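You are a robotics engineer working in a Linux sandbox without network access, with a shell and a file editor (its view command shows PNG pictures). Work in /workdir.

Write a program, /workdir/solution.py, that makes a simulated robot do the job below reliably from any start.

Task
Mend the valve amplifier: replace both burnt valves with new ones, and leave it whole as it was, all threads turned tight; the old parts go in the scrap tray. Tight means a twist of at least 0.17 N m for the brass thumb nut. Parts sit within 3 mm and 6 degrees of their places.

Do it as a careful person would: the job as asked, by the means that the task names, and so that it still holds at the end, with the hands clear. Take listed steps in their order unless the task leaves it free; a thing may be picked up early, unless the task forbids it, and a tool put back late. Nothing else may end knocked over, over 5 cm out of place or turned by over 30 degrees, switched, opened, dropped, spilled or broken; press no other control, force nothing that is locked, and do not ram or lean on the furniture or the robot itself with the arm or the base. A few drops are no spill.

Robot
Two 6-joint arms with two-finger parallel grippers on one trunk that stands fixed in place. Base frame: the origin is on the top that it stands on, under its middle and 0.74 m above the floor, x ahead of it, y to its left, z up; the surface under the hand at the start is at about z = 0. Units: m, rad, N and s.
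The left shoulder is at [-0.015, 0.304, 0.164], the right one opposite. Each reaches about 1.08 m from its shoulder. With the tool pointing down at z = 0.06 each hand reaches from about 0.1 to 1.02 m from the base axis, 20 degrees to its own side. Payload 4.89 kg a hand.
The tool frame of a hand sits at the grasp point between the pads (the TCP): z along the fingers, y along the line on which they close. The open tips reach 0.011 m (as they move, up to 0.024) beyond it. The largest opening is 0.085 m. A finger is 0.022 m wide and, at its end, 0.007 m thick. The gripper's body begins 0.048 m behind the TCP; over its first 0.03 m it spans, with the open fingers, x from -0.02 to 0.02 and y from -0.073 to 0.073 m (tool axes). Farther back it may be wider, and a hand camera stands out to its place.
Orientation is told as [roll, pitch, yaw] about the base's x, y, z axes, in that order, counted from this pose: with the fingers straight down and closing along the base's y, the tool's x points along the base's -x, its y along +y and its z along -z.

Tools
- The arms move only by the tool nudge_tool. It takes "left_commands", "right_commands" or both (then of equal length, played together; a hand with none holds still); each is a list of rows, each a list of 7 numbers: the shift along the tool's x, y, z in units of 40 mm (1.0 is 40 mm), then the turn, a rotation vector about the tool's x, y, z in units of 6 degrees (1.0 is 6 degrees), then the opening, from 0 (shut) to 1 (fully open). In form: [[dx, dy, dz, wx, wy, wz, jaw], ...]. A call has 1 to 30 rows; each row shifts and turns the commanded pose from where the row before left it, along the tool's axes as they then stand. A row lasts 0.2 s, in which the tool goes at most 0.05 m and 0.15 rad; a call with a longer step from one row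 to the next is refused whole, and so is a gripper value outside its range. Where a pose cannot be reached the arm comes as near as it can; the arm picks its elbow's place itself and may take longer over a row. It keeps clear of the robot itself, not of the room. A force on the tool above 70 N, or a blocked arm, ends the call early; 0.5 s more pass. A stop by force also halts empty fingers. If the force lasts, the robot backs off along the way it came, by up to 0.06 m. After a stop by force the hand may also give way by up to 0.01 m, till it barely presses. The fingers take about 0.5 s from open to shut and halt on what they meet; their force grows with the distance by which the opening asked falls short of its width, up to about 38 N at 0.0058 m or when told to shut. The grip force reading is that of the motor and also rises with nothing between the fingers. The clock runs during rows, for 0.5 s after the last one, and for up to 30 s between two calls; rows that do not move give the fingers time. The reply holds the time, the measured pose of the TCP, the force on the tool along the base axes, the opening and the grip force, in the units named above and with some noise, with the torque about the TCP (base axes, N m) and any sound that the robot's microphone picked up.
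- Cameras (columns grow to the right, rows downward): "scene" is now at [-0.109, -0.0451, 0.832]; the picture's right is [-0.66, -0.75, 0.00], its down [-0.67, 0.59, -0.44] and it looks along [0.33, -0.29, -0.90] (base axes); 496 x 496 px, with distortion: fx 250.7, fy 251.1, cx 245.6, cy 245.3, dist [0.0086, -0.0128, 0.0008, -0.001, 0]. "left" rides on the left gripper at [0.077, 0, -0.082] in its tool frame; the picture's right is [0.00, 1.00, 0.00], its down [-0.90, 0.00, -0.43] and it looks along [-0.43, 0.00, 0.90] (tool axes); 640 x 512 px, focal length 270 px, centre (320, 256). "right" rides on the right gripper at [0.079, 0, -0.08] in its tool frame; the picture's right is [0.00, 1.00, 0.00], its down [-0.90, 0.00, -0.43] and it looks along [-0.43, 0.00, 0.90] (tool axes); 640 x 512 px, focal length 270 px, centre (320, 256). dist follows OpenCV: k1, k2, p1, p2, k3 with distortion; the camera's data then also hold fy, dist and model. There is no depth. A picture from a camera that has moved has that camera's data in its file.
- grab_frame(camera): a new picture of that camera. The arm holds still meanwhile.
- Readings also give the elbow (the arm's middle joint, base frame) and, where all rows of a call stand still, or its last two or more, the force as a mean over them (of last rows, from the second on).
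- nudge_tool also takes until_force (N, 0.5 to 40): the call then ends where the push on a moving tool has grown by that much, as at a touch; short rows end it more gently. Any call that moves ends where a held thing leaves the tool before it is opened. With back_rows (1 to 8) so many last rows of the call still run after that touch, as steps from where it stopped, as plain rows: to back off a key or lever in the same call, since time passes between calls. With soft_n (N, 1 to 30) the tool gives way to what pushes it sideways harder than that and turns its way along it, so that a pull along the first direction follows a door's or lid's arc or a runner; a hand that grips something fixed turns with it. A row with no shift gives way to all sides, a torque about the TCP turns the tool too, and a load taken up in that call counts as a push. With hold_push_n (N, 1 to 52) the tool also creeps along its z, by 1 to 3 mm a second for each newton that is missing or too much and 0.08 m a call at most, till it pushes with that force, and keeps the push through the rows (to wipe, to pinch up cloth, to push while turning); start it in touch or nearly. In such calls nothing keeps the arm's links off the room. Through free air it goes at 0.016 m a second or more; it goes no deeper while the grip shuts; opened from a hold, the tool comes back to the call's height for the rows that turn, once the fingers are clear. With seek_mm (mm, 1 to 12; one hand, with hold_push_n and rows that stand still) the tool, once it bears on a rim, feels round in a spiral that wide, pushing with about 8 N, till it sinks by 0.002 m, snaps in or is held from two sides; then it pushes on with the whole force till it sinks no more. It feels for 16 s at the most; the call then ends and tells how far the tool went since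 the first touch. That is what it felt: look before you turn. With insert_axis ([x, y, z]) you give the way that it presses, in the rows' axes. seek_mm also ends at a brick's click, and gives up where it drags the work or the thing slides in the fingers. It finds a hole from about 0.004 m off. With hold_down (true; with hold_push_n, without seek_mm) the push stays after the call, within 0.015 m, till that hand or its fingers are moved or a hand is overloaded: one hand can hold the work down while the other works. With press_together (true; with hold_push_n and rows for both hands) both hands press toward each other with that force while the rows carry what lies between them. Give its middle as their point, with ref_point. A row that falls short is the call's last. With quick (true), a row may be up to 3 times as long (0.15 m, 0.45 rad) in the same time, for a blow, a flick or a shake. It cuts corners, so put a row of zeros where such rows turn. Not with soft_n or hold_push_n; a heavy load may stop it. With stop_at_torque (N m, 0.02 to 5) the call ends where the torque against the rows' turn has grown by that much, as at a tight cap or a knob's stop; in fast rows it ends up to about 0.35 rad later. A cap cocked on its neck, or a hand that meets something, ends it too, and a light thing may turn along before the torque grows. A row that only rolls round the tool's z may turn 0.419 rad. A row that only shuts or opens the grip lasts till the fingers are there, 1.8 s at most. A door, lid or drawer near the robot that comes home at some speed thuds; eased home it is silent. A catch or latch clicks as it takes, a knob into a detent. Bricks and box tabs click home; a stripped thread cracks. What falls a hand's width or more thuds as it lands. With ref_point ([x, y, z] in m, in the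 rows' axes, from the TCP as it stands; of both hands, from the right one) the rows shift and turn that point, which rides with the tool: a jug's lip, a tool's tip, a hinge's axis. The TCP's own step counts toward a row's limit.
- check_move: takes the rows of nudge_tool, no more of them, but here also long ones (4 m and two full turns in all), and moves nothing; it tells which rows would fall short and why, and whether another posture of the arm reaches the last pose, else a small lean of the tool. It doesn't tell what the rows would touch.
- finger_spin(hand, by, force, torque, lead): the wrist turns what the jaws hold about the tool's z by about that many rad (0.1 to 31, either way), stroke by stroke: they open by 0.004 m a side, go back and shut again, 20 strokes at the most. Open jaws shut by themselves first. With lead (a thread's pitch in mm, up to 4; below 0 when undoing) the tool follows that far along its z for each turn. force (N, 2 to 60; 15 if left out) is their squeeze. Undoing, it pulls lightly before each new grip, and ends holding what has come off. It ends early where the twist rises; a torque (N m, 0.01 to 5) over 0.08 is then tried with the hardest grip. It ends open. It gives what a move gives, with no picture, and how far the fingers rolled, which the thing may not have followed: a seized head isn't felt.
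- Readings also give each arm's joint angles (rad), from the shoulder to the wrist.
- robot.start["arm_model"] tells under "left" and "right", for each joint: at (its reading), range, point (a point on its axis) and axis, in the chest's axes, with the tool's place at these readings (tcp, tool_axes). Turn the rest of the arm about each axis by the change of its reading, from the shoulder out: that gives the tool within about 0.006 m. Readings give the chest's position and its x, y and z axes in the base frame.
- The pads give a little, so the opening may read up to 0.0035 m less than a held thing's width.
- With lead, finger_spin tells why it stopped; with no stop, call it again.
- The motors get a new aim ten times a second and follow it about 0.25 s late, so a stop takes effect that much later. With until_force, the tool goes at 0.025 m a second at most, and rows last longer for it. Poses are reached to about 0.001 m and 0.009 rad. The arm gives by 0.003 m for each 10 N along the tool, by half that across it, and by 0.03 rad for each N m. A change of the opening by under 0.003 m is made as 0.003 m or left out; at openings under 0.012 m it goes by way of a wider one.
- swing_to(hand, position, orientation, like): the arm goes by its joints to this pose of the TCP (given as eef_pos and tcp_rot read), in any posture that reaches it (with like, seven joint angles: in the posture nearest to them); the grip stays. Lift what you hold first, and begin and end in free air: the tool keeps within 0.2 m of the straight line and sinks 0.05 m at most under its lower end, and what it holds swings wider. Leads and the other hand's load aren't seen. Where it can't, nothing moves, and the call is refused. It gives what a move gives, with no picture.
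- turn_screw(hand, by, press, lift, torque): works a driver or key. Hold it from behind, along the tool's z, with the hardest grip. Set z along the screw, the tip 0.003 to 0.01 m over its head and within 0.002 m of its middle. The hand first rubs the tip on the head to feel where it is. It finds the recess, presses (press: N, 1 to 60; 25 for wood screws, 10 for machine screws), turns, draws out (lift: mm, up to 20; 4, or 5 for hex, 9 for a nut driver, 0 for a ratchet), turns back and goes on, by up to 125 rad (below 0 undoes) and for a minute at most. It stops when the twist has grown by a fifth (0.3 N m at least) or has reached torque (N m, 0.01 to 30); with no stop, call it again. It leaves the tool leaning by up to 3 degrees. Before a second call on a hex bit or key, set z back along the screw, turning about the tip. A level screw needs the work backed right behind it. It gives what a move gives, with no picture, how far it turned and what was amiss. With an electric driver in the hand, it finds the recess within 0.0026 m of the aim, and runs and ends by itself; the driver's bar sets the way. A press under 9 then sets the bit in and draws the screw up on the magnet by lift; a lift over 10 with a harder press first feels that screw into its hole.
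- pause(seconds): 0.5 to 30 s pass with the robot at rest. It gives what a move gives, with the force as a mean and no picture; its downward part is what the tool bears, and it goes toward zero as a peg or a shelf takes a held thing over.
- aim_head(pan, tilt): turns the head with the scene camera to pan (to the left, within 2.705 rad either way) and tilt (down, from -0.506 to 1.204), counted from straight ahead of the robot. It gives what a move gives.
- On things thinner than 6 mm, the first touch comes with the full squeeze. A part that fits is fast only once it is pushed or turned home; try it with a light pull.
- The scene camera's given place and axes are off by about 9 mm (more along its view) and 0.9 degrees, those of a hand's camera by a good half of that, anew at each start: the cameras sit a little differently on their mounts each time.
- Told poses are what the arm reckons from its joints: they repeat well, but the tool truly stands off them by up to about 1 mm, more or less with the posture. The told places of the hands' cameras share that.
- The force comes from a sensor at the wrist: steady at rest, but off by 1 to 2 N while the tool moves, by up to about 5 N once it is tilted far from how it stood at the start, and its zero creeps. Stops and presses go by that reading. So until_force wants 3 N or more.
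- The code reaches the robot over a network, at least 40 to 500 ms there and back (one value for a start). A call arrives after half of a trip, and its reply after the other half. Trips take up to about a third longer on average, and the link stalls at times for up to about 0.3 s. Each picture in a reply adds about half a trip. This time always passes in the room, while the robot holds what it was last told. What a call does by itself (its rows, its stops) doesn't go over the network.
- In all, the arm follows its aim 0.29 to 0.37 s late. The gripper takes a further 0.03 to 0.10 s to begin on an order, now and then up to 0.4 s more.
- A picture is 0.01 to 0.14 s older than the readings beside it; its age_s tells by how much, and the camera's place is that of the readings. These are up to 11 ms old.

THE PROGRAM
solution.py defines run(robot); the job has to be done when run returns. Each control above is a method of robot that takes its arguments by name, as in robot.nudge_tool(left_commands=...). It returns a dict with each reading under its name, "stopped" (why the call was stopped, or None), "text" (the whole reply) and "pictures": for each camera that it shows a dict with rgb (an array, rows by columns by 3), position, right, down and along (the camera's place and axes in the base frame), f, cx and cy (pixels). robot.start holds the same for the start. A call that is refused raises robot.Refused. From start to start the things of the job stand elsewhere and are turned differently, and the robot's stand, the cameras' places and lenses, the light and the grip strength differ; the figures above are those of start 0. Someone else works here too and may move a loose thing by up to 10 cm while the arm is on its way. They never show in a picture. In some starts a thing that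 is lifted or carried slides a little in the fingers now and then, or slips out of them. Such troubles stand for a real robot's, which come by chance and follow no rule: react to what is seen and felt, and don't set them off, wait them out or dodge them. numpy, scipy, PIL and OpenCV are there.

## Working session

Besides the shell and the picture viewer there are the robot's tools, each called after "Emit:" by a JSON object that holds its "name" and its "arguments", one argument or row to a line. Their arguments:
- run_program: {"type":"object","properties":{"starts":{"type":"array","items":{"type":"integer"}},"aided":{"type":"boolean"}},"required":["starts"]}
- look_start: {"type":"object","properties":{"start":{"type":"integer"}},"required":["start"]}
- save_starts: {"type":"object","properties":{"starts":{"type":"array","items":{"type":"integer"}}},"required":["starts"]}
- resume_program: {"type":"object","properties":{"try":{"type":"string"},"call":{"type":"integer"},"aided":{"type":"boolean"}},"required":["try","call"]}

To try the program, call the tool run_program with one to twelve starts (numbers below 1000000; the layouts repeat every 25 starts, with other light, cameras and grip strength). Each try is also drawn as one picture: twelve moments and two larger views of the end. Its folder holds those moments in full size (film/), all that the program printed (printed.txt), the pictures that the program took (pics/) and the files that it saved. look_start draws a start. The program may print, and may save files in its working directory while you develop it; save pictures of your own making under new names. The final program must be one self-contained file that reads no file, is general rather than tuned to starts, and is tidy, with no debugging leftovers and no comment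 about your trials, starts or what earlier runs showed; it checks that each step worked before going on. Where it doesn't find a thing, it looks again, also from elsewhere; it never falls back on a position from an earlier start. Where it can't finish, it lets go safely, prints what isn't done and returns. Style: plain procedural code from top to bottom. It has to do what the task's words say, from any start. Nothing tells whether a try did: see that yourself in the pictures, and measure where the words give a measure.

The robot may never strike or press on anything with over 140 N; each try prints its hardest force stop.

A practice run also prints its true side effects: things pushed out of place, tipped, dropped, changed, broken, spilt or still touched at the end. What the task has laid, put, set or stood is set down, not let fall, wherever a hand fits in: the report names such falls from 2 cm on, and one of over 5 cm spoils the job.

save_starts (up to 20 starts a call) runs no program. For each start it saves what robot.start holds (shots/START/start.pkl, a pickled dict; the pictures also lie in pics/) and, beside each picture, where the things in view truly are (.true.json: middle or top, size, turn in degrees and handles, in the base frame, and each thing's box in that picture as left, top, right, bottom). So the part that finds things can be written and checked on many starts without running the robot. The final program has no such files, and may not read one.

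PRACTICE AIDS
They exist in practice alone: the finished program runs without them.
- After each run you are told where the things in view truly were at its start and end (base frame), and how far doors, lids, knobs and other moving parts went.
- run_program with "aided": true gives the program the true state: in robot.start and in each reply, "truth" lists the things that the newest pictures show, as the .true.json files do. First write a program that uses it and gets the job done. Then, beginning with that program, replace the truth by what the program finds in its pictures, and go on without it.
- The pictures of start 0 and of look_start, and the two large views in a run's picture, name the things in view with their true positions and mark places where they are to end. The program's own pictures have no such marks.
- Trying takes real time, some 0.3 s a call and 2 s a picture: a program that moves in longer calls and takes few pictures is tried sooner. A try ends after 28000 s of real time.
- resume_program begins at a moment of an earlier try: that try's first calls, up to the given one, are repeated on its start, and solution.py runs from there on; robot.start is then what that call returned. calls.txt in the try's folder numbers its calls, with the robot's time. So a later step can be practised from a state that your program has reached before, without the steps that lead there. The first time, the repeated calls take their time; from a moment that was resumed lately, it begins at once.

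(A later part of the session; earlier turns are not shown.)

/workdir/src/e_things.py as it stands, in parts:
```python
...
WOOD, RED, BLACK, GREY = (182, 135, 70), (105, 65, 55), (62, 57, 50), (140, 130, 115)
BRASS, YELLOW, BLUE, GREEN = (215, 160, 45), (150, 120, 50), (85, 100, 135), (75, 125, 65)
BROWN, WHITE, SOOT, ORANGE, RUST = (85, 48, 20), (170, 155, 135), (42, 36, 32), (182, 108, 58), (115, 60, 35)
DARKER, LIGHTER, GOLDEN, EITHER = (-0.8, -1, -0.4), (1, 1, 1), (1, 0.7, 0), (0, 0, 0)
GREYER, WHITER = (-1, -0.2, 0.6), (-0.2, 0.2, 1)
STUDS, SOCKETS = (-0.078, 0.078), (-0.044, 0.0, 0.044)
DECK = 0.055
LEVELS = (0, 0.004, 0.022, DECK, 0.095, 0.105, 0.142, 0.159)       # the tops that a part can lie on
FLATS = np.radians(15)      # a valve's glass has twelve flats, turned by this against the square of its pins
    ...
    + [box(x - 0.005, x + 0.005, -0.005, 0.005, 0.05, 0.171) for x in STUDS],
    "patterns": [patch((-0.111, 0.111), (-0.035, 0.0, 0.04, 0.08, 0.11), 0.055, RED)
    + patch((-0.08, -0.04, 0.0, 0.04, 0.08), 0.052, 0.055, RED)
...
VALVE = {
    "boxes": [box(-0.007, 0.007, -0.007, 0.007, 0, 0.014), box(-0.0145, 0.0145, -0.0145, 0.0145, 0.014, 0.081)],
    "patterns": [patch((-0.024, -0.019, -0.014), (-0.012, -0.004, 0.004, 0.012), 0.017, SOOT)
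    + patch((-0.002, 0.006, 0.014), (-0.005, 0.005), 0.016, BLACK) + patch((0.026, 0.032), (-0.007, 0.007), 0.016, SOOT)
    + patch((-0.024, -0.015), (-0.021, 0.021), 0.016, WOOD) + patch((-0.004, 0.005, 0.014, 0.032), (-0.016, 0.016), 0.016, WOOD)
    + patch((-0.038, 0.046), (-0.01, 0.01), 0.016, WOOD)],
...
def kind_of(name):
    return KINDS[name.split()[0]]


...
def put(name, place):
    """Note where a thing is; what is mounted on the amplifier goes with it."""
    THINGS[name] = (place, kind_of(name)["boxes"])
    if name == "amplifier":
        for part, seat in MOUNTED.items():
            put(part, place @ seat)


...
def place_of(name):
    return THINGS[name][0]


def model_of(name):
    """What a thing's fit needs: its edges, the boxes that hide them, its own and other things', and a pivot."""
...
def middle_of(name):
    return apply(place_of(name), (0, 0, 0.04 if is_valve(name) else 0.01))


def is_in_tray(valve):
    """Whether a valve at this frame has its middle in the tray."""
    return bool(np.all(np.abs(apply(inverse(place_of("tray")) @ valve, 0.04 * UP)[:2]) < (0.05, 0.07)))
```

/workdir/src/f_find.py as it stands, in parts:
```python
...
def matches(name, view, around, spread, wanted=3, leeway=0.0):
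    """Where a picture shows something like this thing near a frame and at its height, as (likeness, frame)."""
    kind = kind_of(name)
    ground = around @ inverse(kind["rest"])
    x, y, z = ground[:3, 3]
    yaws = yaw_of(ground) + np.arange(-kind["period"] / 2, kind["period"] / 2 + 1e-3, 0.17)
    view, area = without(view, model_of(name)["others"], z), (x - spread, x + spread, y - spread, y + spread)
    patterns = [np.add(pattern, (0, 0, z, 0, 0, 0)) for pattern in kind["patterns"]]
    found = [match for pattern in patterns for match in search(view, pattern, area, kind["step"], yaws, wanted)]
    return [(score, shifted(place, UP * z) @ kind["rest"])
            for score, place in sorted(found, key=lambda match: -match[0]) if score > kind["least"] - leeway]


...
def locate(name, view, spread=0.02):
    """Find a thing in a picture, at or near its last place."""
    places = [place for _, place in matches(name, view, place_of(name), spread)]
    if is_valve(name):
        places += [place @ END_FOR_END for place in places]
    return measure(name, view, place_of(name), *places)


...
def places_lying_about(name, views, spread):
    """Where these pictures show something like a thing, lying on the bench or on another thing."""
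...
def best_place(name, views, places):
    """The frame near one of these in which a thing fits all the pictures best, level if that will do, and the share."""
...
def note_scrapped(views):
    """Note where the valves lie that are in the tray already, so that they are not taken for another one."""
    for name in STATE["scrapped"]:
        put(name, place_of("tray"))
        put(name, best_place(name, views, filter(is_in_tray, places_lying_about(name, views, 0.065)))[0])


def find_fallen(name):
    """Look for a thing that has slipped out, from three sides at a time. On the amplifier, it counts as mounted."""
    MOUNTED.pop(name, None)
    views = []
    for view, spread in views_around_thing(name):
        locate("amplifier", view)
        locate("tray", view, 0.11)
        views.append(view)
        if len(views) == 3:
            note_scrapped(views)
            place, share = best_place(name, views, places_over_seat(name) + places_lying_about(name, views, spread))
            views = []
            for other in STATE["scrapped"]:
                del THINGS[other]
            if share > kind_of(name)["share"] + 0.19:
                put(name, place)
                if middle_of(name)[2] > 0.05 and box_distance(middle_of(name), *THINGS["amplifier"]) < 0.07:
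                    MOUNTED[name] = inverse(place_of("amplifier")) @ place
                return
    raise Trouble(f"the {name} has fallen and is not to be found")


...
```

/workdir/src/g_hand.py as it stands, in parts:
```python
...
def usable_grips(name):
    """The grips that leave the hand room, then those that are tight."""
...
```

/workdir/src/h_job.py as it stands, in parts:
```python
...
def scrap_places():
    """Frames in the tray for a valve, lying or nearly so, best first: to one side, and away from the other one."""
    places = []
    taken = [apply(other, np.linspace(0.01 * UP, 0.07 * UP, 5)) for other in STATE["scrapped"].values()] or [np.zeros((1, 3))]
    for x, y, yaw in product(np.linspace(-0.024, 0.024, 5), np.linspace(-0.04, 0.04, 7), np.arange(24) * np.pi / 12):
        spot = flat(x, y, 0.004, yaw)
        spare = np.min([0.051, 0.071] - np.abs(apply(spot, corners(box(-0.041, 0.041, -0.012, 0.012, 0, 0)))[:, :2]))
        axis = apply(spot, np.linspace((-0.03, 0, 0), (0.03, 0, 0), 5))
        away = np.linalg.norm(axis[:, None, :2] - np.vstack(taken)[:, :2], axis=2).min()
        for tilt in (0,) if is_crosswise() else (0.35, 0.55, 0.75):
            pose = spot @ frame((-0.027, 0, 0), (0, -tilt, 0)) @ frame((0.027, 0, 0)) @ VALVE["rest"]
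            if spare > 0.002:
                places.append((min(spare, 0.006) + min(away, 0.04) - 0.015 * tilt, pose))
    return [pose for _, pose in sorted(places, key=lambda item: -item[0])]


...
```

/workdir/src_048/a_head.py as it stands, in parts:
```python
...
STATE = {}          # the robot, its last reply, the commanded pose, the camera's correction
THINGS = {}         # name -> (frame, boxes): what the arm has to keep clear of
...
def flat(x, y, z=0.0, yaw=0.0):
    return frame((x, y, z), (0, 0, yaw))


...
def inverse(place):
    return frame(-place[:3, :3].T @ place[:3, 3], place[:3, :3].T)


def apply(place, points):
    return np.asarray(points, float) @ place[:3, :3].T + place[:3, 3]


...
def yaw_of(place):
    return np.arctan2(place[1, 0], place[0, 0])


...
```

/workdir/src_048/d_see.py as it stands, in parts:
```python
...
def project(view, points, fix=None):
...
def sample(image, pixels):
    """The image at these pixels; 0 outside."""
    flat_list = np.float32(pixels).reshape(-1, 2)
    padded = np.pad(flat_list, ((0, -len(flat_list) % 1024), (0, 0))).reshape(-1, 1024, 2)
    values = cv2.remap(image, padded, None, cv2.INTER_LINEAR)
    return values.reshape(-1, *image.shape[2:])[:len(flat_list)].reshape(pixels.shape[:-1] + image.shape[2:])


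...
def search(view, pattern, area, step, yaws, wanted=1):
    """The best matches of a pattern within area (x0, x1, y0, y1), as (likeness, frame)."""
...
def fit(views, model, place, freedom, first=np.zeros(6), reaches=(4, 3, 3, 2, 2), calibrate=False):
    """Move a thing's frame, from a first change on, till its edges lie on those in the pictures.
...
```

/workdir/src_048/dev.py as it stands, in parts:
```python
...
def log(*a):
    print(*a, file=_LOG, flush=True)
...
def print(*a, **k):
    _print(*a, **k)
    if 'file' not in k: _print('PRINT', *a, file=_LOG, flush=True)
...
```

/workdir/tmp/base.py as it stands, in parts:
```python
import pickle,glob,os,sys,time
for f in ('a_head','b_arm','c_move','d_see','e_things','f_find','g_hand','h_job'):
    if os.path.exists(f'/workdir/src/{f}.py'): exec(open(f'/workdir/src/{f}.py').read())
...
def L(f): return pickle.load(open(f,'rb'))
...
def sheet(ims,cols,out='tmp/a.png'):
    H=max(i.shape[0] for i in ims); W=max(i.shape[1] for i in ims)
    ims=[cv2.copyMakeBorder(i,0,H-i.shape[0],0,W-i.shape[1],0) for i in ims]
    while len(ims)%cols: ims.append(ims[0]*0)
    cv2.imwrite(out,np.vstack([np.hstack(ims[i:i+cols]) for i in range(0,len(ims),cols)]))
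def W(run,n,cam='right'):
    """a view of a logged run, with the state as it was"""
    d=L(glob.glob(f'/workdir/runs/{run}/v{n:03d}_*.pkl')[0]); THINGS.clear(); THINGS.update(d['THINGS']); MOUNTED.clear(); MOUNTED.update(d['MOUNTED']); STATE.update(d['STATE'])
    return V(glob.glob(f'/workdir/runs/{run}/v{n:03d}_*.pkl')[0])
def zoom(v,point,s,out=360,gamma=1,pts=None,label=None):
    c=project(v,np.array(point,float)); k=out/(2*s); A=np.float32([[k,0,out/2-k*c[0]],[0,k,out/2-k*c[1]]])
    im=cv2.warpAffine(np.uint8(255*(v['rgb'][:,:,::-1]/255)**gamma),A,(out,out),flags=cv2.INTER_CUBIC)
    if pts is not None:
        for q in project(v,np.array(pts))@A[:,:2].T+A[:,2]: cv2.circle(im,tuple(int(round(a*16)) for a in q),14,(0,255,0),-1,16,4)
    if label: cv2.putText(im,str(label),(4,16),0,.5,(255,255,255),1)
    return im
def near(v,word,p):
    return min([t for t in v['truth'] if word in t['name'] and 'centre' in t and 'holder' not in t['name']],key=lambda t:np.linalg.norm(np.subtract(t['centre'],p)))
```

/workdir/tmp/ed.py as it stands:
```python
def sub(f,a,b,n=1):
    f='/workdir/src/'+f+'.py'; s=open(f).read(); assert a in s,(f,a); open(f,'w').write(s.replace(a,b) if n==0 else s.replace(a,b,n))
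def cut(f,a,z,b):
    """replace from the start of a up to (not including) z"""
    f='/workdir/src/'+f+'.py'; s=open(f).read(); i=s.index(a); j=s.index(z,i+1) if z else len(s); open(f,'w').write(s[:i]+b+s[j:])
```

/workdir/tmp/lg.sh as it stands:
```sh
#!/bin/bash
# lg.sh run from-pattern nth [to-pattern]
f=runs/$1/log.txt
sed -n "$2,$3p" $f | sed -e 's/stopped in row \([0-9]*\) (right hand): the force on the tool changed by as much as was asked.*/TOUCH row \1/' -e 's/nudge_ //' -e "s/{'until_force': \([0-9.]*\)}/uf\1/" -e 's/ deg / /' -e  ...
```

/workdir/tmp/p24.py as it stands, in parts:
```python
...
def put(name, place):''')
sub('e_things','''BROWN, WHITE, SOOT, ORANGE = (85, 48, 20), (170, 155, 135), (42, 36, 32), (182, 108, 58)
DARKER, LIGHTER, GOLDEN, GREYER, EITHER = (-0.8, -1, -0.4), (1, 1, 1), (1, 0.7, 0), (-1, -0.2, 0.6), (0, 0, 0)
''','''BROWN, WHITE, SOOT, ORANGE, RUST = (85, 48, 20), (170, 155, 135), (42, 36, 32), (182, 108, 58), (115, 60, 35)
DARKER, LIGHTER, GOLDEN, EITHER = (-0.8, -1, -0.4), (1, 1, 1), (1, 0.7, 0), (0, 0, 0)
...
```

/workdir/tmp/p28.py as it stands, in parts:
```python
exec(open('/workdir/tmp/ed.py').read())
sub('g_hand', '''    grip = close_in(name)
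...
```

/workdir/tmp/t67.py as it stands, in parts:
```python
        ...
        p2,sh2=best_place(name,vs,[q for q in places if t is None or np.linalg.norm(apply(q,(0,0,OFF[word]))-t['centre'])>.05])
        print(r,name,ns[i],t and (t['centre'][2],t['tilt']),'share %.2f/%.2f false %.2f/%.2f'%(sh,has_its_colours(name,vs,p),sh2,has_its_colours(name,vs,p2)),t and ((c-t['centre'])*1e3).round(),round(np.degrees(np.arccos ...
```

```bash
cd /workdir && sed -n 735,760p runs/050_start66/log.txt | cut -c1-250; grep -n "find_fallen.*PICTURE\|RECOVER" runs/050_start66/log.txt | cut -c1-140 | sed -n 8,22p; cat > tmp/t74.py <<'EOF'
exec(open('/workdir/tmp/base.py').read())
r='050_start66'; ims=[]
for n in (58,59,60,61,62,63):
    v=W(r,n); p=apply(place_of('amplifier'),(-.266,.142,.019)); 
    ims.append(zoom(v,p,110,420,label=n))
    print(n, STATE['fallen'], middle_of('spare 1') if 'spare 1' in THINGS else None, p)
sheet(ims,3)
EOF
python3 tmp/t74.py
```

```text
     fit plug_in/fetch/take/close_in/approach/locate/measure share 0.75 n 84 moved mm [-0.   2.2  2.7] deg [ 3.8  0.  -0. ] at [ 0.464  -0.7529  0.0174] 7.6
     fit plug_in/fetch/take/close_in/approach/locate/measure share 0.75 n 84 moved mm [0.  0.1 0.4] deg [-0. -0.  0.] at [ 0.4639 -0.7529  0.0175] 6.6
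     fit plug_in/fetch/take/close_in/approach/locate/measure share 0.31 n 84 moved mm [-0.  -2.9  6.1] deg [-5.2 -0.  -0. ] at [ 0.3816 -0.7647  0.0172] -172.4
322 plug_in/fetch/take/close_in/reach_in/slide nudge_ 1  t=1052.0 r p=[0.3958, -0.7575, 0.0847] rpy=[-0.001, -0.155, 0.07] F=[0.6, -2.0, 1.4] gap=0.04  
323 plug_in/fetch/take/close_in/reach_in/slide nudge_ 12 {'until_force': 6} t=1055.2 r p=[0.4053, -0.7565, 0.028] rpy=[0.005, -0.146, 0.059] F=[0.2, -1.9, 1.3] gap=0.04  
324 plug_in/fetch/take/set_jaws nudge_ 1  t=1056.6 r p=[0.4052, -0.7565, 0.0281] rpy=[0.005, -0.148, 0.059] F=[0.4, -1.8, 1.4] gap=0.0272  
325 plug_in/fetch/take/rise/slide nudge_ 7  t=1058.9 r p=[0.4046, -0.7568, 0.048] rpy=[0.005, -0.146, 0.059] F=[0.4, -2.0, 0.2] gap=0.0272  
326 plug_in/fetch/take/rise/slide nudge_ 4  t=1060.5 r p=[0.4044, -0.7564, 0.0881] rpy=[0.005, -0.146, 0.059] F=[0.5, -1.8, 0.3] gap=0.0272  
328 plug_in/bring_left_arm/place_left_arm/travel nudge_ 20  t=1065.5 r p=[0.296, -0.3015, 0.3596] rpy=[0.004, -0.009, 0.002] F=[0.6, -1.8, 0.5] gap=0.0272  
PRINT INJECT spare 1 first dt 9.8 at amp [-303  116  359]
329 plug_in/bring_left_arm/place_left_arm/swing_left nudge_ 26  t=1075.8 l p=[0.2874, 0.037, 0.3607] rpy=[1.571, 0.002, -2.566] F=[5.9, 2.2, 3.2] gap=0.0504  
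PRINT plug_in: the spare 1 has slipped out of the fingers
== RECOVER
331 recover/recover/find_fallen/find_fallen/views_around_thing/views_of/travel nudge_ 4  t=1077.6 r p=[0.3132, -0.2914, 0.2702] rpy=[0.003, -0.005, 0.473] F=[0.1, -2.0, 1.0] gap=0.0  
332 recover/recover/find_fallen/find_fallen/views_around_thing/views_of/look nudge_ 2  t=1078.8 r p=[0.3131, -0.2915, 0.2706] rpy=[0.002, -0.008, 0.473] F=[0.2, -2.0, 0.8] gap=0.0  
333 recover/recover/find_fallen/find_fallen/views_around_thing/views_of/look PICTURE v052
     matches amplifier []
     fit recover/recover/find_fallen/find_fallen/locate/measure share 0.81 n 48 moved mm [0.2 0.2 0. ] deg [0.  0.  0.3] at [ 0.2329 -0.6202  0.    ] -80.0
     matches tray [(0.72, [0.308, -0.355])]
     fit recover/recover/find_fallen/find_fallen/locate/measure share 0.88 n 58 moved mm [-3.2 -1.8  0. ] deg [ 0.  0. -1.] at [ 0.3064 -0.3521  0.    ] -84.1
     fit recover/recover/find_fallen/find_fallen/locate/measure share 0.88 n 58 moved mm [2.4 2.7 0. ] deg [0.  0.  0.3] at [ 0.3063 -0.3521  0.    ] -84.2
335 recover/recover/find_fallen/find_fallen/views_around_thing/views_of/travel nudge_ 12  t=1083.2 r p=[0.3073, -0.317, 0.2701] rpy=[0.002, 0.002, -0.938] F=[0.6, -1.5, 0.9] gap=0.0  
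336 recover/recover/find_fallen/find_fallen/views_around_thing/views_of/look nudge_ 2  t=1084.4 r p=[0.3073, -0.317, 0.2701] rpy=[0.002, 0.0, -0.935] F=[0.6, -1.6, 1.1] gap=0.0  
337 recover/recover/find_fallen/find_fallen/views_around_thing/views_of/look PICTURE v053
     matches amplifier [(0.69, [0.232, -0.622]), (0.63, [0.233, -0.595])]
     fit recover/recover/find_fallen/find_fallen/locate/measure share 0.81 n 124 moved mm [ 0.2 -0.6  0. ] deg [ 0.   0.  -0.2] at [ 0.2324 -0.6205  0.    ] -80.2
370:216 recover/recover/find_fallen/find_fallen/views_around_thing/views_of/look PICTURE v037
537:== RECOVER
541:256 recover/recover/find_fallen/find_fallen/views_around_thing/views_of/look PICTURE v043
549:260 recover/recover/find_fallen/find_fallen/views_around_thing/views_of/look PICTURE v044
557:264 recover/recover/find_fallen/find_fallen/views_around_thing/views_of/look PICTURE v045
747:== RECOVER
750:333 recover/recover/find_fallen/find_fallen/views_around_thing/views_of/look PICTURE v052
758:337 recover/recover/find_fallen/find_fallen/views_around_thing/views_of/look PICTURE v053
768:341 recover/recover/find_fallen/find_fallen/views_around_thing/views_of/look PICTURE v054
942:346 recover/recover/find_fallen/find_fallen/views_around_thing/views_of/look PICTURE v055
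951:351 recover/recover/find_fallen/find_fallen/views_around_thing/views_of/look PICTURE v056
961:355 recover/recover/find_fallen/find_fallen/views_around_thing/views_of/look PICTURE v057
1135:359 recover/recover/find_fallen/find_fallen/views_around_thing/views_of/look PICTURE v058
1144:363 recover/recover/find_fallen/find_fallen/views_around_thing/views_of/look PICTURE v059
1153:368 recover/recover/find_fallen/find_fallen/views_around_thing/views_of/look PICTURE v060
58 spare 1 [ 0.2953 -0.3014  0.0706] [ 0.3276 -0.3337  0.019 ]
59 spare 1 [ 0.2953 -0.3014  0.0706] [ 0.3277 -0.334   0.019 ]
60 spare 1 [ 0.2953 -0.3014  0.0706] [ 0.3265 -0.3323  0.019 ]
61 spare 1 [ 0.2953 -0.3014  0.0706] [ 0.3278 -0.3342  0.019 ]
62 spare 1 [ 0.2953 -0.3014  0.0706] [ 0.3269 -0.3345  0.019 ]
63 spare 1 [ 0.2953 -0.3014  0.0706] [ 0.3272 -0.3333  0.019 ]
```

View /workdir/tmp/a.png

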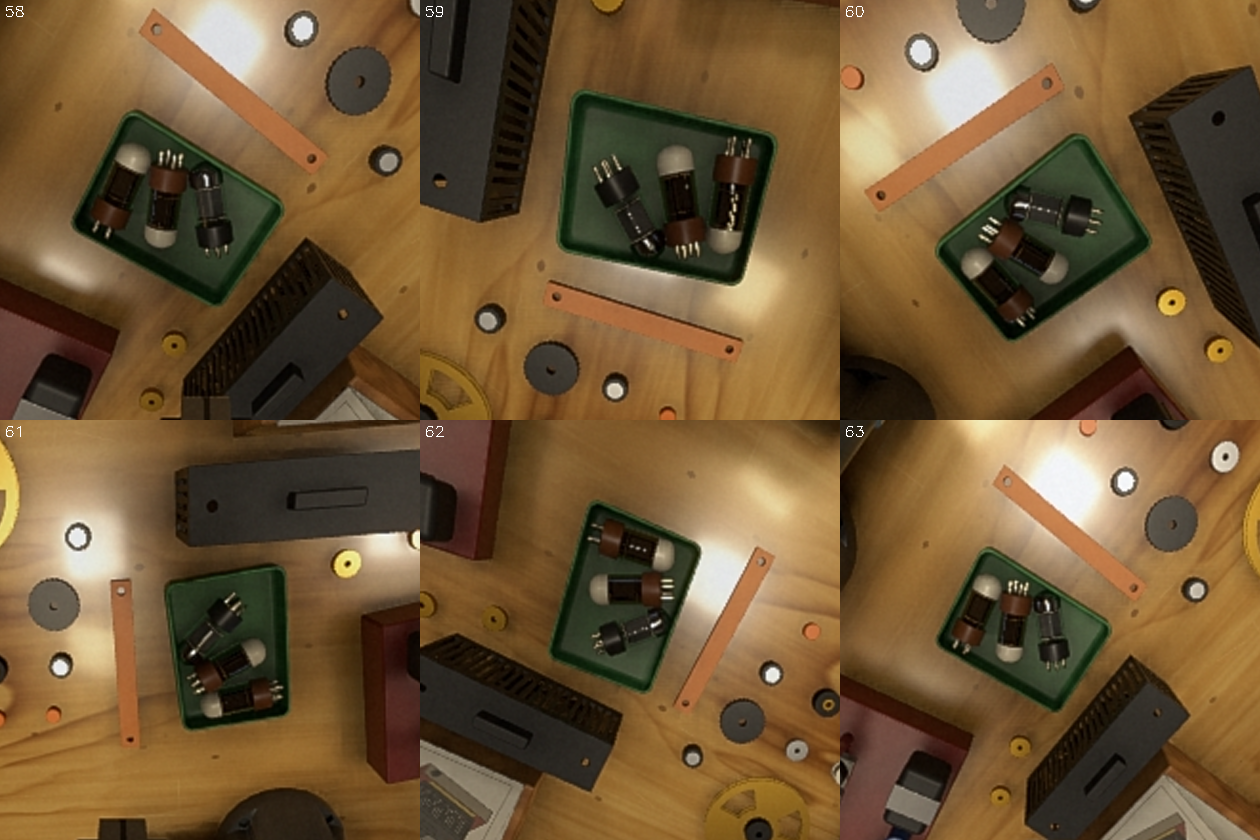

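```bash
cd /workdir && cat > tmp/t75.py <<'EOF'
exec(open('/workdir/tmp/base.py').read())
r='050_start66'
def trial(ns,tag):
    vs=[W(r,n) for n in ns]; put('amplifier',place_of('amplifier')); name='spare 1'
    t=near(vs[0],'valve',(.3277,-.334,.019))
    note_scrapped(vs)
    pl=places_lying_about(name,vs,.13)
    close=[p for p in pl if np.linalg.norm(apply(p,(0,0,.0405))-t['centre'])<.02]
    p,sh=best_place(name,vs,pl)
    print(tag,ns,len(pl),len(close),'share %.2f'%sh,((apply(p,(0,0,.0405))-t['centre'])*1e3).round(), round(np.degrees(yaw_of(p@inverse(VALVE['rest'])))),t['yaw'],flush=True)
    for yaw in (t['yaw'],t['yaw']+180):
        tp=flat(*t['centre'][:2],.004,np.radians(yaw))@VALVE['rest']
        print('    true',[round(fit([v],model_of(name),tp,VALVE['freedom'])[1],2) for v in vs])
v=W(r,52); 
for q in ((.345,-.32,.004),(.33,-.31,.004),(.275,-.32,.004)): print(sample(v['rgb'],project(v,np.array([q]))))
core=[r_ for r_ in VALVE['patterns'][0] if tuple(r_[3:])!=WOOD]; rim=[r_[:3] for r_ in VALVE['patterns'][0] if tuple(r_[3:])==WOOD]
VALVE['patterns']=[core+[(*p,*c) for p in rim] for c in (WOOD,(52,78,48))]
for g in ((-1,-.2,.6),(-1,-.6,.6),(-1,-1,.6)):
    GREYER=g
    for ns in ((52,53,54),(55,56,57)): trial(ns,g)
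EOF
python3 tmp/t75.py
```

```text
[[30.4453 38.3848 23.3633]]
[[34.1172 43.3672 26.2949]]
[[180.875  180.7188 163.6787]]
(-1, -0.2, 0.6) (52, 53, 54) 62 9 share 0.49 [ 93. 145.  -3.] -97 -131.0
    true [np.float64(0.03), np.float64(0.04), np.float64(0.03)]
    true [np.float64(0.08), np.float64(0.15), np.float64(0.04)]
(-1, -0.2, 0.6) (55, 56, 57) 64 0 share 0.61 [-73.  18.  -3.] 9 -131.0
    true [np.float64(0.14), np.float64(0.29), np.float64(0.26)]
    true [np.float64(0.23), np.float64(0.23), np.float64(0.09)]
(-1, -0.6, 0.6) (52, 53, 54) 62 9 share 0.78 [ 1. -1.  1.] 137 -131.0
    true [np.float64(0.05), np.float64(0.06), np.float64(0.03)]
    true [np.float64(0.08), np.float64(0.18), np.float64(0.04)]
(-1, -0.6, 0.6) (55, 56, 57) 64 0 share 0.62 [-73.  17.  -3.] 12 -131.0
    true [np.float64(0.19), np.float64(0.27), np.float64(0.25)]
    true [np.float64(0.27), np.float64(0.31), np.float64(0.33)]
(-1, -1, 0.6) (52, 53, 54) 62 9 share 0.85 [ 1. -1.  1.] 137 -131.0
    true [np.float64(0.05), np.float64(0.09), np.float64(0.03)]
    true [np.float64(0.17), np.float64(0.29), np.float64(0.04)]
(-1, -1, 0.6) (55, 56, 57) 64 0 share 0.60 [ 95. 147.  -3.] -96 -131.0
    true [np.float64(0.18), np.float64(0.32), np.float64(0.26)]
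    true [np.float64(0.29), np.float64(0.41), np.float64(0.13)]
```

```bash
cd /workdir && cat > tmp/t76.py <<'EOF'
exec(open('/workdir/tmp/base.py').read())
import re
cases=[]
for f in sorted(glob.glob('/workdir/runs/04[0-9]*/log.txt')+glob.glob('/workdir/runs/03[5-9]*/log.txt')+glob.glob('/workdir/runs/050*/log.txt')):
    r=f.split('/')[-2]; name=None
    for l in open(f):
        m=re.match(r"== plug_in \('(spare \d)'",l)
        if m: name=m.group(1)
        m=re.search(r'plug_in/fetch/take/close_in/approach/look PICTURE v(\d+)',l)
        if m and name: cases.append((r,int(m.group(1)),name))
print(len(cases))
G=((-1,-.2,.6),(-1,-.6,.6),(-1,-1,.6)); res={g:[] for g in G}
for r,n,name in cases[int(sys.argv[1])::2]:
    try: v=W(r,n)
    except Exception: continue
    if name not in THINGS or not v['truth'] or place_of(name)[2,2]>.5: continue
    before=place_of(name)
    try: t=near(v,'valve',middle_of(name))
    except ValueError: continue
    if np.linalg.norm(middle_of(name)-t['centre'])>.015: continue
    line=f'{r} {n} '
    for g in G:
        GREYER=g; put(name,before); ok=locate(name,v); p=place_of(name); sh=fit([v],model_of(name),p,VALVE['freedom'])[1]
        e=(apply(p,(0,0,.0405))-t['centre'])@p[:3,:3]*1e3; flip=p[:3,2]@before[:3,2]<0
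        res[g].append((sh,abs(e[1]),abs(e[2]),flip,not ok)); line+=f' | {sh:.2f} {e[1]:5.1f} {e[2]:5.1f} {"FLIP" if flip else ""}'
    print(line,flush=True)
for g in G: a=np.array(res[g]); print(g,len(a),a.mean(0).round(2),a.min(0)[0].round(2),a.max(0)[1:3].round(1))
EOF
(OMP_NUM_THREADS=1 python3 tmp/t76.py 0 > tmp/o0.txt &  OMP_NUM_THREADS=1 python3 tmp/t76.py 1 > tmp/o1.txt; wait); cat tmp/o0.txt; tail -3 tmp/o1.txt
```

```text
43
047_start55 32  | 0.78   0.3  -1.3  | 0.78   0.3  -1.4  | 0.77   0.3  -1.4 
047_start60 29  | 0.70  -0.7  -2.2  | 0.70  -0.7  -2.3  | 0.70  -0.7  -2.3 
047_start60 36  | 0.81  -0.2  -1.0  | 0.78  -0.2  -1.1  | 0.77  -0.3  -1.1 
047_start62 39  | 0.80   0.8  -2.8  | 0.82   0.8  -2.8  | 0.82   0.8  -2.8 
047_start62 46  | 0.70   0.8  -0.9  | 0.70   0.8  -1.0  | 0.67   0.8  -1.0 
047_start64 41  | 0.76  -0.6  -0.1  | 0.73  -0.6   0.2  | 0.73  -0.5   0.2 
048_start66 52  | 0.75  -0.0  -2.1  | 0.74   0.0  -2.4  | 0.74   0.0  -2.3 
049_start69 57  | 0.74   0.6  -0.3  | 0.74   0.6  -0.4  | 0.74   0.6  -0.5 
049_start72 39  | 0.70  -0.3  -1.2  | 0.74  -0.4  -1.1  | 0.74  -0.4  -1.1 
049_start72 44  | 0.52  -1.1  -9.4  | 0.57  -0.1   1.3  | 0.61  -0.1   1.3 
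049_start72 50  | 0.77   0.9   0.7  | 0.79   1.0   0.4  | 0.76   1.0   0.4 
050_start66 41  | 0.77   0.4  -1.6  | 0.75   0.4  -1.6  | 0.74   0.4  -1.7 
050_start66 51  | 0.75   0.7  -1.6  | 0.76   0.7  -1.6  | 0.79   0.7  -1.6 
050_start73 42  | 0.80   1.4  -0.4  | 0.78   1.3  -0.5  | 0.76   1.3  -0.5 
050_start73 51  | 0.74  -1.3  -0.2  | 0.71  -1.3  -0.3  | 0.71  -1.2  -0.2 
050_start73 60  | 0.55  -0.8   0.1  | 0.52  -0.8   0.2  | 0.51  -0.9   0.2 
050_start74 48  | 0.64  -0.6  -2.2  | 0.54  -0.4  -8.4  | 0.57  -0.4  -8.4 
050_start74 56  | 0.71   0.3   0.3  | 0.71   0.3   0.3  | 0.71   0.3   0.2 
050_start74 65  | 0.67   0.7  -2.9  | 0.68   0.7  -2.9  | 0.70   0.8  -2.9 
(-1, -0.2, 0.6) 19 [0.72 0.66 1.66 0.   0.05] 0.52 [1.4 9.4]
(-1, -0.6, 0.6) 19 [0.71 0.6  1.58 0.   0.  ] 0.52 [1.3 8.4]
(-1, -1, 0.6) 19 [0.71 0.6  1.59 0.   0.  ] 0.51 [1.3 8.4]
(-1, -0.2, 0.6) 16 [0.69 0.61 1.74 0.   0.  ] 0.56 [2.5 9.1]
(-1, -0.6, 0.6) 16 [0.7  0.59 1.66 0.   0.06] 0.57 [2.4 6.9]
(-1, -1, 0.6) 16 [0.69 0.63 2.12 0.   0.  ] 0.51 [2.4 9.2]
```

```bash
cd /workdir && cat > tmp/p29.py <<'EOF'
exec(open('/workdir/tmp/ed.py').read())
sub('e_things', '''BROWN, WHITE, SOOT, ORANGE, RUST = (85, 48, 20), (170, 155, 135), (42, 36, 32), (182, 108, 58), (115, 60, 35)
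''', '''BROWN, WHITE, SOOT, ORANGE = (85, 48, 20), (170, 155, 135), (42, 36, 32), (182, 108, 58)
RUST, MOSS = (115, 60, 35), (52, 78, 48)
''')
sub('e_things', 'GREYER, WHITER = (-1, -0.2, 0.6)', 'GREYER, WHITER = (-1, -0.8, 0.6)')
sub('e_things', '''DECK = 0.055
LEVELS = (0, 0.004, 0.022,''', '''DECK, TRAY_FLOOR = 0.055, 0.004
LEVELS = (0, TRAY_FLOOR, 0.022,''')
sub('f_find', '''    patterns = [np.add(pattern, (0, 0, z, 0, 0, 0)) for pattern in kind["patterns"]]
''', '''    colours = {WOOD: MOSS} if abs(z - TRAY_FLOOR) < 0.0015 else {}
    patterns = [[(a, b, c + z, *colours.get(tuple(rgb), rgb)) for a, b, c, *rgb in pattern] for pattern in kind["patterns"]]
''')
sub('h_job', 'spot = flat(x, y, 0.004, yaw)', 'spot = flat(x, y, TRAY_FLOOR, yaw)')
EOF
python3 tmp/p29.py && cat > tmp/t75.py <<'EOF'
exec(open('/workdir/tmp/base.py').read())
r='050_start66'
for ns in ((52,53,54),(55,56,57),(58,59,60)):
    vs=[W(r,n) for n in ns]; put('amplifier',place_of('amplifier')); name='spare 1'
    t=near(vs[0],'valve',(.3277,-.334,.019))
    note_scrapped(vs)
    print([middle_of(n) for n in STATE['scrapped']])
    pl=places_lying_about(name,vs,.13)
    close=[p for p in pl if np.linalg.norm(apply(p,(0,0,.0405))-t['centre'])<.02]
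    p,sh=best_place(name,vs,pl)
    print(ns,len(pl),len(close),'share %.2f'%sh,((apply(p,(0,0,.0405))-t['centre'])*1e3).round(), flush=True)
    if sh>.69:
        for o in STATE['scrapped']: THINGS.pop(o)
        put(name,p); STATE.update(L(f'runs/{r}/s333.pkl')['maps']); print([locate(name,v) for v in vs], len(list(usable_grips(name))))
EOF
python3 tmp/t75.py
```

```text
[array([ 0.2571, -0.3671,  0.0195]), array([ 0.2879, -0.3498,  0.0195])]
(52, 53, 54) 32 6 share 0.82 [ 1. -1.  1.]
[np.True_, np.True_, np.True_] 144
[array([ 0.2568, -0.3669,  0.0196]), array([ 0.3295, -0.3352,  0.0196])]
(55, 56, 57) 36 0 share 0.60 [-73.  18.  -3.]
[array([ 0.2567, -0.3671,  0.0195]), array([ 0.2884, -0.3497,  0.0195])]
(58, 59, 60) 34 6 share 0.93 [ 1. -1.  1.]
[np.True_, np.True_, np.True_] 138
```

```bash
cd /workdir && cat > tmp/p30.py <<'EOF'
exec(open('/workdir/tmp/ed.py').read())
sub('f_find', '''            views = []
            for other in STATE["scrapped"]:
                del THINGS[other]
            if share > kind_of(name)["share"] + 0.19:
''', '''            views, found = [], share > kind_of(name)["share"] + 0.19
            if not (found and is_in_tray(place)):
                for other in STATE["scrapped"]:
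                    del THINGS[other]
            if found:
''')
EOF
python3 tmp/p30.py && ./build.sh src/dev.py
```

```text
2211 solution.py
```

Emit:
{"name": "run_program", "arguments": {
  "starts": [40,41,43,44,46],
  "aided": true
}}

```text
start 40: the program ran to its end; ended at 1478 s after 436 calls; force stops 0; side effects: none; picture: runs/051_start40/film.png
truly, at the start (base frame, m): valve amplifier middle [0.262, -0.256, 0.086], turned -59.0 degrees; valve cage middle [0.238, -0.27, 0.117], turned -59.0 degrees; valve middle [0.23, -0.567, 0.015], turned -116.0 degrees; valve middle [0.339, -0.474, 0.015], turned 161.0 degrees; brass thumb nut middle [0.198, -0.203, 0.165], turned -59.0 degrees; brass thumb nut middle [0.277, -0.337, 0.165], turned -59.0 degrees; scrap tray top [0.345, 0.028, 0.004], turned -95.0 degrees; amplifier leaflet middle [0.535, -0.225, 0.233], turned -90.0 degrees; scrap tray middle [0.345, 0.028, 0.016], turned -95.0 degrees; valve holder middle [0.246, -0.48, 0.011], turned -90.0 degrees
truly, at the end (base frame, m): valve amplifier middle [0.283, -0.229, 0.086], turned -58.0 degrees; valve cage middle [0.259, -0.244, 0.117], turned -58.0 degrees; valve middle [0.236, -0.207, 0.099], turned 122.0 degrees; brass thumb nut middle [0.218, -0.178, 0.165], turned -85.0 degrees; brass thumb nut middle [0.301, -0.31, 0.165], turned -114.0 degrees; burnt valve middle [0.304, 0.026, 0.019], turned 9.0 degrees; burnt valve middle [0.372, 0.022, 0.019], turned 1.0 degrees; scrap tray top [0.345, 0.027, 0.004], turned -95.0 degrees; amplifier leaflet middle [0.539, -0.227, 0.233], turned -91.0 degrees
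The amplifier is mended.

start 41: the program ran to its end; ended at 1569 s after 475 calls; force stops 0; side effects: none; picture: runs/051_start41/film.png
truly, at the start (base frame, m): valve amplifier middle [0.253, -0.608, 0.086], turned -79.0 degrees; valve cage middle [0.225, -0.613, 0.117], turned -79.0 degrees; valve middle [0.422, -0.755, 0.015], turned -91.0 degrees; valve middle [0.256, -0.875, 0.015], turned -116.0 degrees; brass thumb nut middle [0.211, -0.536, 0.165], turned -79.0 degrees; brass thumb nut middle [0.24, -0.69, 0.165], turned -79.0 degrees; scrap tray top [0.307, -0.352, 0.004], turned -84.0 degrees; tape machine leaflet middle [0.648, 0.16, 0.218], turned -90.0 degrees; empty gold reel middle [0.468, -0.102, 0.013], turned -90.0 degrees; guide roller middle [0.361, -0.05, 0.009], turned -90.0 degrees; reel nut middle [0.361, -0.115, 0.007], turned -90.0 degrees; tape machine knob middle [0.421, -0.215, 0.009], turned -90.0 degrees; amplifier leaflet middle [0.585, -0.575, 0.233], turned -90.0 degrees; reel platter middle [0.361, -0.185, 0.006], turned -90.0 degrees; capstan sleeve middle [0.301, -0.05, 0.009], turned -90.0 degrees; pinch roller middle [0.301, -0.115, 0.009], turned -90.0 degrees
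truly, at the end (base frame, m): valve amplifier middle [0.258, -0.617, 0.086], turned -87.0 degrees; valve cage middle [0.23, -0.618, 0.117], turned -87.0 degrees; valve middle [0.228, -0.575, 0.099], turned 93.0 degrees; brass thumb nut middle [0.226, -0.541, 0.165], turned -140.0 degrees; brass thumb nut middle [0.234, -0.697, 0.165], turned -132.0 degrees; burnt valve middle [0.258, -0.365, 0.019], turned 18.0 degrees; burnt valve middle [0.321, -0.36, 0.019], turned -17.0 degrees; scrap tray top [0.307, -0.352, 0.004], turned -84.0 degrees; scrap tray middle [0.307, -0.352, 0.016], turned -84.0 degrees; tape machine knob middle [0.301, -0.185, 0.009], turned -90.0 degrees; reel platter middle [0.361, -0.185, 0.006], turned -90.0 degrees; tape machine knob middle [0.421, -0.215, 0.009], turned -90.0 degrees; roller cap middle [0.246, -0.17, 0.006], turned -90.0 degrees; pinch roller middle [0.301, -0.115, 0.009], turned -90.0 degrees; reel nut middle [0.361, -0.115, 0.007], turned -90.0 degrees; roller cap middle [0.246, -0.11, 0.006], turned -90.0 degrees
tighten_nut: the nut 1 has slipped out of the fingers
The amplifier is mended.

start 43: the program ran to its end; ended at 1514 s after 492 calls; force stops 0; side effects: none; picture: runs/051_start43/film.png
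truly, at the start (base frame, m): valve amplifier middle [0.245, -0.195, 0.086], turned -77.0 degrees; valve cage middle [0.218, -0.201, 0.117], turned -77.0 degrees; valve middle [0.285, -0.385, 0.015], turned 114.0 degrees; valve middle [0.231, -0.356, 0.015], turned 76.0 degrees; brass thumb nut middle [0.201, -0.125, 0.165], turned -77.0 degrees; brass thumb nut middle [0.235, -0.277, 0.165], turned -77.0 degrees; scrap tray top [0.358, 0.027, 0.004], turned -91.0 degrees; amplifier leaflet middle [0.535, -0.225, 0.233], turned -90.0 degrees; valve holder middle [0.246, -0.48, 0.011], turned -90.0 degrees
truly, at the end (base frame, m): valve amplifier middle [0.244, -0.195, 0.086], turned -77.0 degrees; valve cage middle [0.217, -0.202, 0.117], turned -77.0 degrees; valve middle [0.208, -0.159, 0.099], turned -77.0 degrees; valve middle [0.227, -0.244, 0.099], turned -77.0 degrees; brass thumb nut middle [0.2, -0.125, 0.165], turned -103.0 degrees; brass thumb nut middle [0.234, -0.278, 0.165], turned -75.0 degrees; burnt valve middle [0.321, 0.019, 0.019], turned 21.0 degrees; burnt valve middle [0.383, 0.017, 0.019], turned -162.0 degrees; scrap tray top [0.358, 0.026, 0.004], turned -90.0 degrees; amplifier leaflet middle [0.537, -0.225, 0.233], turned -89.0 degrees; valve holder middle [0.246, -0.48, 0.011], turned -90.0 degrees
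286 plug_in/fetch/take/close_in/approach/hover_at/travel ['the right wrist leant on something, up to 22 N']
plug_in: the spare 1 does not stay where it is seen
refit: the bar has slipped out of the fingers
The amplifier is mended.

start 44: the program ran to its end; ended at 1578 s after 549 calls; force stops 0; side effects: deck knob was pushed out of place; deck lock was pushed out of place; deck table was pushed out of place; picture: runs/051_start44/film.png
truly, at the start (base frame, m): valve amplifier middle [0.307, -0.334, 0.086], turned -57.0 degrees; valve cage middle [0.283, -0.349, 0.117], turned -57.0 degrees; valve middle [0.169, -0.587, 0.015], turned -81.0 degrees; valve middle [0.283, -0.349, 0.099], turned -57.0 degrees; valve middle [0.259, -0.595, 0.015], turned -132.0 degrees; brass thumb nut middle [0.241, -0.283, 0.165], turned -57.0 degrees; brass thumb nut middle [0.325, -0.415, 0.165], turned -57.0 degrees; burnt valve middle [0.259, -0.312, 0.099], turned -57.0 degrees; burnt valve middle [0.307, -0.386, 0.099], turned -57.0 degrees; scrap tray top [0.395, -0.071, 0.004], turned -102.0 degrees; amplifier leaflet middle [0.585, -0.275, 0.233], turned -90.0 degrees; valve holder middle [0.296, -0.53, 0.011], turned -90.0 degrees; tape machine knob middle [0.421, 0.085, 0.009], turned -90.0 degrees; scrap tray middle [0.395, -0.071, 0.016], turned -102.0 degrees
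truly, at the end (base frame, m): valve amplifier middle [0.335, -0.31, 0.086], turned -58.0 degrees; valve retainer bar middle [0.311, -0.324, 0.148], turned -58.0 degrees; valve cage middle [0.309, 0.088, 0.027], turned 0.0 degrees; valve middle [0.169, -0.587, 0.015], turned -81.0 degrees; valve middle [0.311, -0.324, 0.099], turned -58.0 degrees; valve middle [0.259, -0.595, 0.015], turned -132.0 degrees; brass thumb nut middle [0.41, -0.463, 0.007], turned 47.0 degrees; brass thumb nut middle [0.419, -0.524, 0.007], turned -62.0 degrees; burnt valve middle [0.288, -0.287, 0.099], turned -58.0 degrees; burnt valve middle [0.334, -0.362, 0.099], turned -58.0 degrees; scrap tray top [0.395, -0.071, 0.004], turned -102.0 degrees; amplifier leaflet middle [0.585, -0.275, 0.233], turned -90.0 degrees
153 set_aside/set_down/carry/travel heard thud
set_aside: a move through the air fell short (stopped in row 11 (right hand): the held thing left the tool; the commanded pose is now the measured one)
set_aside: the cage has fallen and is not to be found
set_aside: the cage has fallen and is not to be found
set_aside: the cage has fallen and is not to be found
set_aside: the cage has fallen and is not to be found
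set_aside: the cage has fallen and is not to be found
set_aside: the cage has fallen and is not to be found
Stopped: set_aside failed again and again. Not done: open amplifier, swap valves, close amplifier, slide amplifier back, draw hand back

start 46: the program ran to its end; ended at 1773 s after 549 calls; force stops 0; side effects: none; picture: runs/051_start46/film.png
truly, at the start (base frame, m): valve amplifier middle [0.22, -0.182, 0.086], turned -84.0 degrees; valve cage middle [0.192, -0.185, 0.117], turned -84.0 degrees; valve middle [0.415, -0.285, 0.015], turned 147.0 degrees; valve middle [0.415, -0.506, 0.015], turned -72.0 degrees; brass thumb nut middle [0.185, -0.107, 0.165], turned -84.0 degrees; brass thumb nut middle [0.2, -0.263, 0.165], turned -84.0 degrees; scrap tray top [0.256, 0.077, 0.004], turned -125.0 degrees; amplifier leaflet middle [0.585, -0.175, 0.233], turned -90.0 degrees; valve holder middle [0.337, -0.434, 0.011], turned -114.0 degrees
truly, at the end (base frame, m): valve amplifier middle [0.222, -0.183, 0.086], turned -83.0 degrees; valve cage middle [0.194, -0.188, 0.117], turned -82.0 degrees; valve middle [0.188, -0.143, 0.099], turned -83.0 degrees; valve middle [0.2, -0.231, 0.099], turned -83.0 degrees; brass thumb nut middle [0.184, -0.11, 0.165], turned 45.0 degrees; brass thumb nut middle [0.204, -0.264, 0.165], turned 85.0 degrees; burnt valve middle [0.231, 0.098, 0.019], turned -18.0 degrees; burnt valve middle [0.277, 0.049, 0.019], turned -33.0 degrees; scrap tray top [0.255, 0.076, 0.004], turned -125.0 degrees; amplifier leaflet middle [0.585, -0.175, 0.233], turned -90.0 degrees
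plug_in: the spare 1 has slipped out of the fingers
tighten_nut: the nut 1 has slipped out of the fingers
The amplifier is mended.
```

```bash
cd /workdir && grep -n "== set_aside\|PRINT\|== RECOVER" runs/051_start44/log.txt | head -5; n=$(grep -n "== set_aside" runs/051_start44/log.txt | head -1 | cut -d: -f1); tmp/lg.sh 051_start44 $n $((n+32)) 220; grep -l "cage has slipped\|heard thud" runs/*/log.txt | head -30; grep -h "PRINT.*slipped\|PRINT.*left the tool" runs/0[345]*/log.txt | grep -v inject | sed 's/stopped in row.*//' | sort | uniq -c
```

```text
204:== set_aside ('cage', 0.13) cpu 53
218:PRINT 153 set_aside/set_down/carry/travel heard thud
219:PRINT set_aside: a move through the air fell short (stopped in row 11 (right hand): the held thing left the tool; the commanded pose is now the measured one)
220:== RECOVER
588:PRINT set_aside: the cage has fallen and is not to be found
== set_aside ('cage', 0.13) cpu 53
144 set_aside/take/close_in/approach/hover_at/travel 10 t=620.7 r p=[0.3111, -0.3254, 0.2509] rpy=[0.002, -0.002, -1.014] F=[0.0, -0.5, -0.1] gap=0.0277 
146 set_aside/take/close_in/approach/look PICTURE v028
 matches amplifier [(0.86, [0.307, -0.328]), (0.47, [0.279, -0.34]), (0.37, [0.313, -0.295])]
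 fit set_aside/take/close_in/approach/locate/measure share 0.99 n 147 [-0.2 -0. 0. ] [ 0. 0. -0.2] at [ 0.3116 -0.3243 0. ] -58.2
 fit set_aside/take/close_in/approach/locate/measure share 0.99 n 147 [-0.7 5.4 0. ] [0. 0. 0.7] at [ 0.3116 -0.3243 0. ] -58.2
 fit set_aside/take/close_in/approach/locate/measure share 0.11 n 153 [2.2 0.1 0. ] [0. 0. 4.] at [ 0.2779 -0.3418 0. ] -108.4
147 set_aside/take/close_in/reach_in/slide 1 t=623.6 r p=[0.3119, -0.3242, 0.246] rpy=[0.002, 0.002, -1.012] F=[-0.3, -0.4, 0.1] gap=0.0277 
148 set_aside/take/close_in/reach_in/slide 12 uf6 t=626.7 r p=[0.3126, -0.3243, 0.1862] rpy=[0.002, 0.002, -1.012] F=[-0.4, -0.3, 0.0] gap=0.0277 
149 set_aside/take/set_jaws 1 t=627.8 r p=[0.3126, -0.3243, 0.1862] rpy=[0.002, 0.0, -1.012] F=[-0.2, -0.6, 0.9] gap=0.0119 
150 set_aside/take/rise/slide 7 t=630.0 r p=[0.3121, -0.3241, 0.2064] rpy=[0.002, 0.002, -1.012] F=[-0.2, -0.3, -2.5] gap=0.0119 
151 set_aside/take/rise/slide 10 t=632.7 r p=[0.3118, -0.3246, 0.3163] rpy=[0.002, 0.002, -1.012] F=[-0.7, -0.2, -2.2] gap=0.0119 
153 set_aside/set_down/carry/travel 29 t=636.3 r p=[0.2748, -0.2219, 0.321] rpy=[-0.004, 0.002, 0.328] F=[-0.1, -0.5, 0.1] gap=0.0 stopped in row 11 (right hand): the held thing left the tool; the commanded pose is now t
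PRINT 153 set_aside/set_down/carry/travel heard thud
PRINT set_aside: a move through the air fell short (stopped in row 11 (right hand): the held thing left the tool; the commanded pose is now the measured one)
== RECOVER
155 recover/recover/find_fallen/views_around_thing/views_of/travel 4 t=638.0 r p=[0.2894, -0.2084, 0.2652] rpy=[0.002, 0.002, 0.744] F=[-0.3, 0.1, 0.4] gap=0.0 
157 recover/recover/find_fallen/views_around_thing/views_of/look PICTURE v029
 matches amplifier [(0.66, [0.308, -0.328]), (0.34, [0.328, -0.304])]
 fit recover/recover/find_fallen/locate/measure share 0.98 n 130 [-0.4 0.8 0. ] [ 0. 0. -0.1] at [ 0.3121 -0.3236 0. ] -58.2
 fit recover/recover/find_fallen/locate/measure share 0.98 n 130 [-1.4 5.2 0. ] [ 0. 0. -0.4] at [ 0.3121 -0.3236 0. ] -58.2
 fit recover/recover/find_fallen/locate/measure share 0.14 n 153 [ 4.7 -0.5 0. ] [ 0. 0. -1.8] at [ 0.3254 -0.3078 0. ] -113.3
 matches tray []
 fit recover/recover/find_fallen/locate/measure share 0.66 n 35 [-0.7 -1.1 0. ] [ 0. 0. -0.8] at [ 0.3931 -0.0712 0. ] 77.3
159 recover/recover/find_fallen/views_around_thing/views_of/travel 12 t=643.3 r p=[0.2908, -0.2343, 0.2649] rpy=[0.005, -0.002, -0.652] F=[-0.5, -0.1, -0.1] gap=0.0 
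161 recover/recover/find_fallen/views_around_thing/views_of/look PICTURE v030
 matches amplifier [(0.44, [0.293, -0.31]), (0.32, [0.286, -0.341])]
 fit recover/recover/find_fallen/locate/measure share 0.96 n 76 [-0.9 -0.6 0. ] [0. 0. 0.] at [ 0.3111 -0.3231 0. ] -58.2
 fit recover/recover/find_fallen/locate/measure share 0.80 n 81 [1.6 8.5 0. ] [0. 0. 7.5] at [ 0.3017 -0.3079 0. ] -58.3
 fit recover/recover/find_fallen/locate/measure share 0.26 n 76 [-3.4 8.4 0. ] [ 0. 0. -0.8] at [ 0.2918 -0.3342 0. ] -61.8
runs/029_start29/log.txt
runs/047_start62/log.txt
runs/051_start44/log.txt
      3 PRINT plug_in: the spare 0 has slipped out of the fingers
      2 PRINT plug_in: the spare 1 has slipped out of the fingers
      2 PRINT refit: the bar has slipped out of the fingers
      5 PRINT scrap: the valve 0 has slipped out of the fingers
      2 PRINT scrap: the valve 2 has slipped out of the fingers
      1 PRINT set_aside: a move through the air fell short (
      1 PRINT set_aside: the bar has slipped out of the fingers
      2 PRINT tighten_nut: a move through the air fell short (
      2 PRINT tighten_nut: the nut 1 has slipped out of the fingers
      1 PRINT undo_nut: a move through the air fell short (
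      1 PRINT undo_nut: the nut 0 has slipped out of the fingers
```

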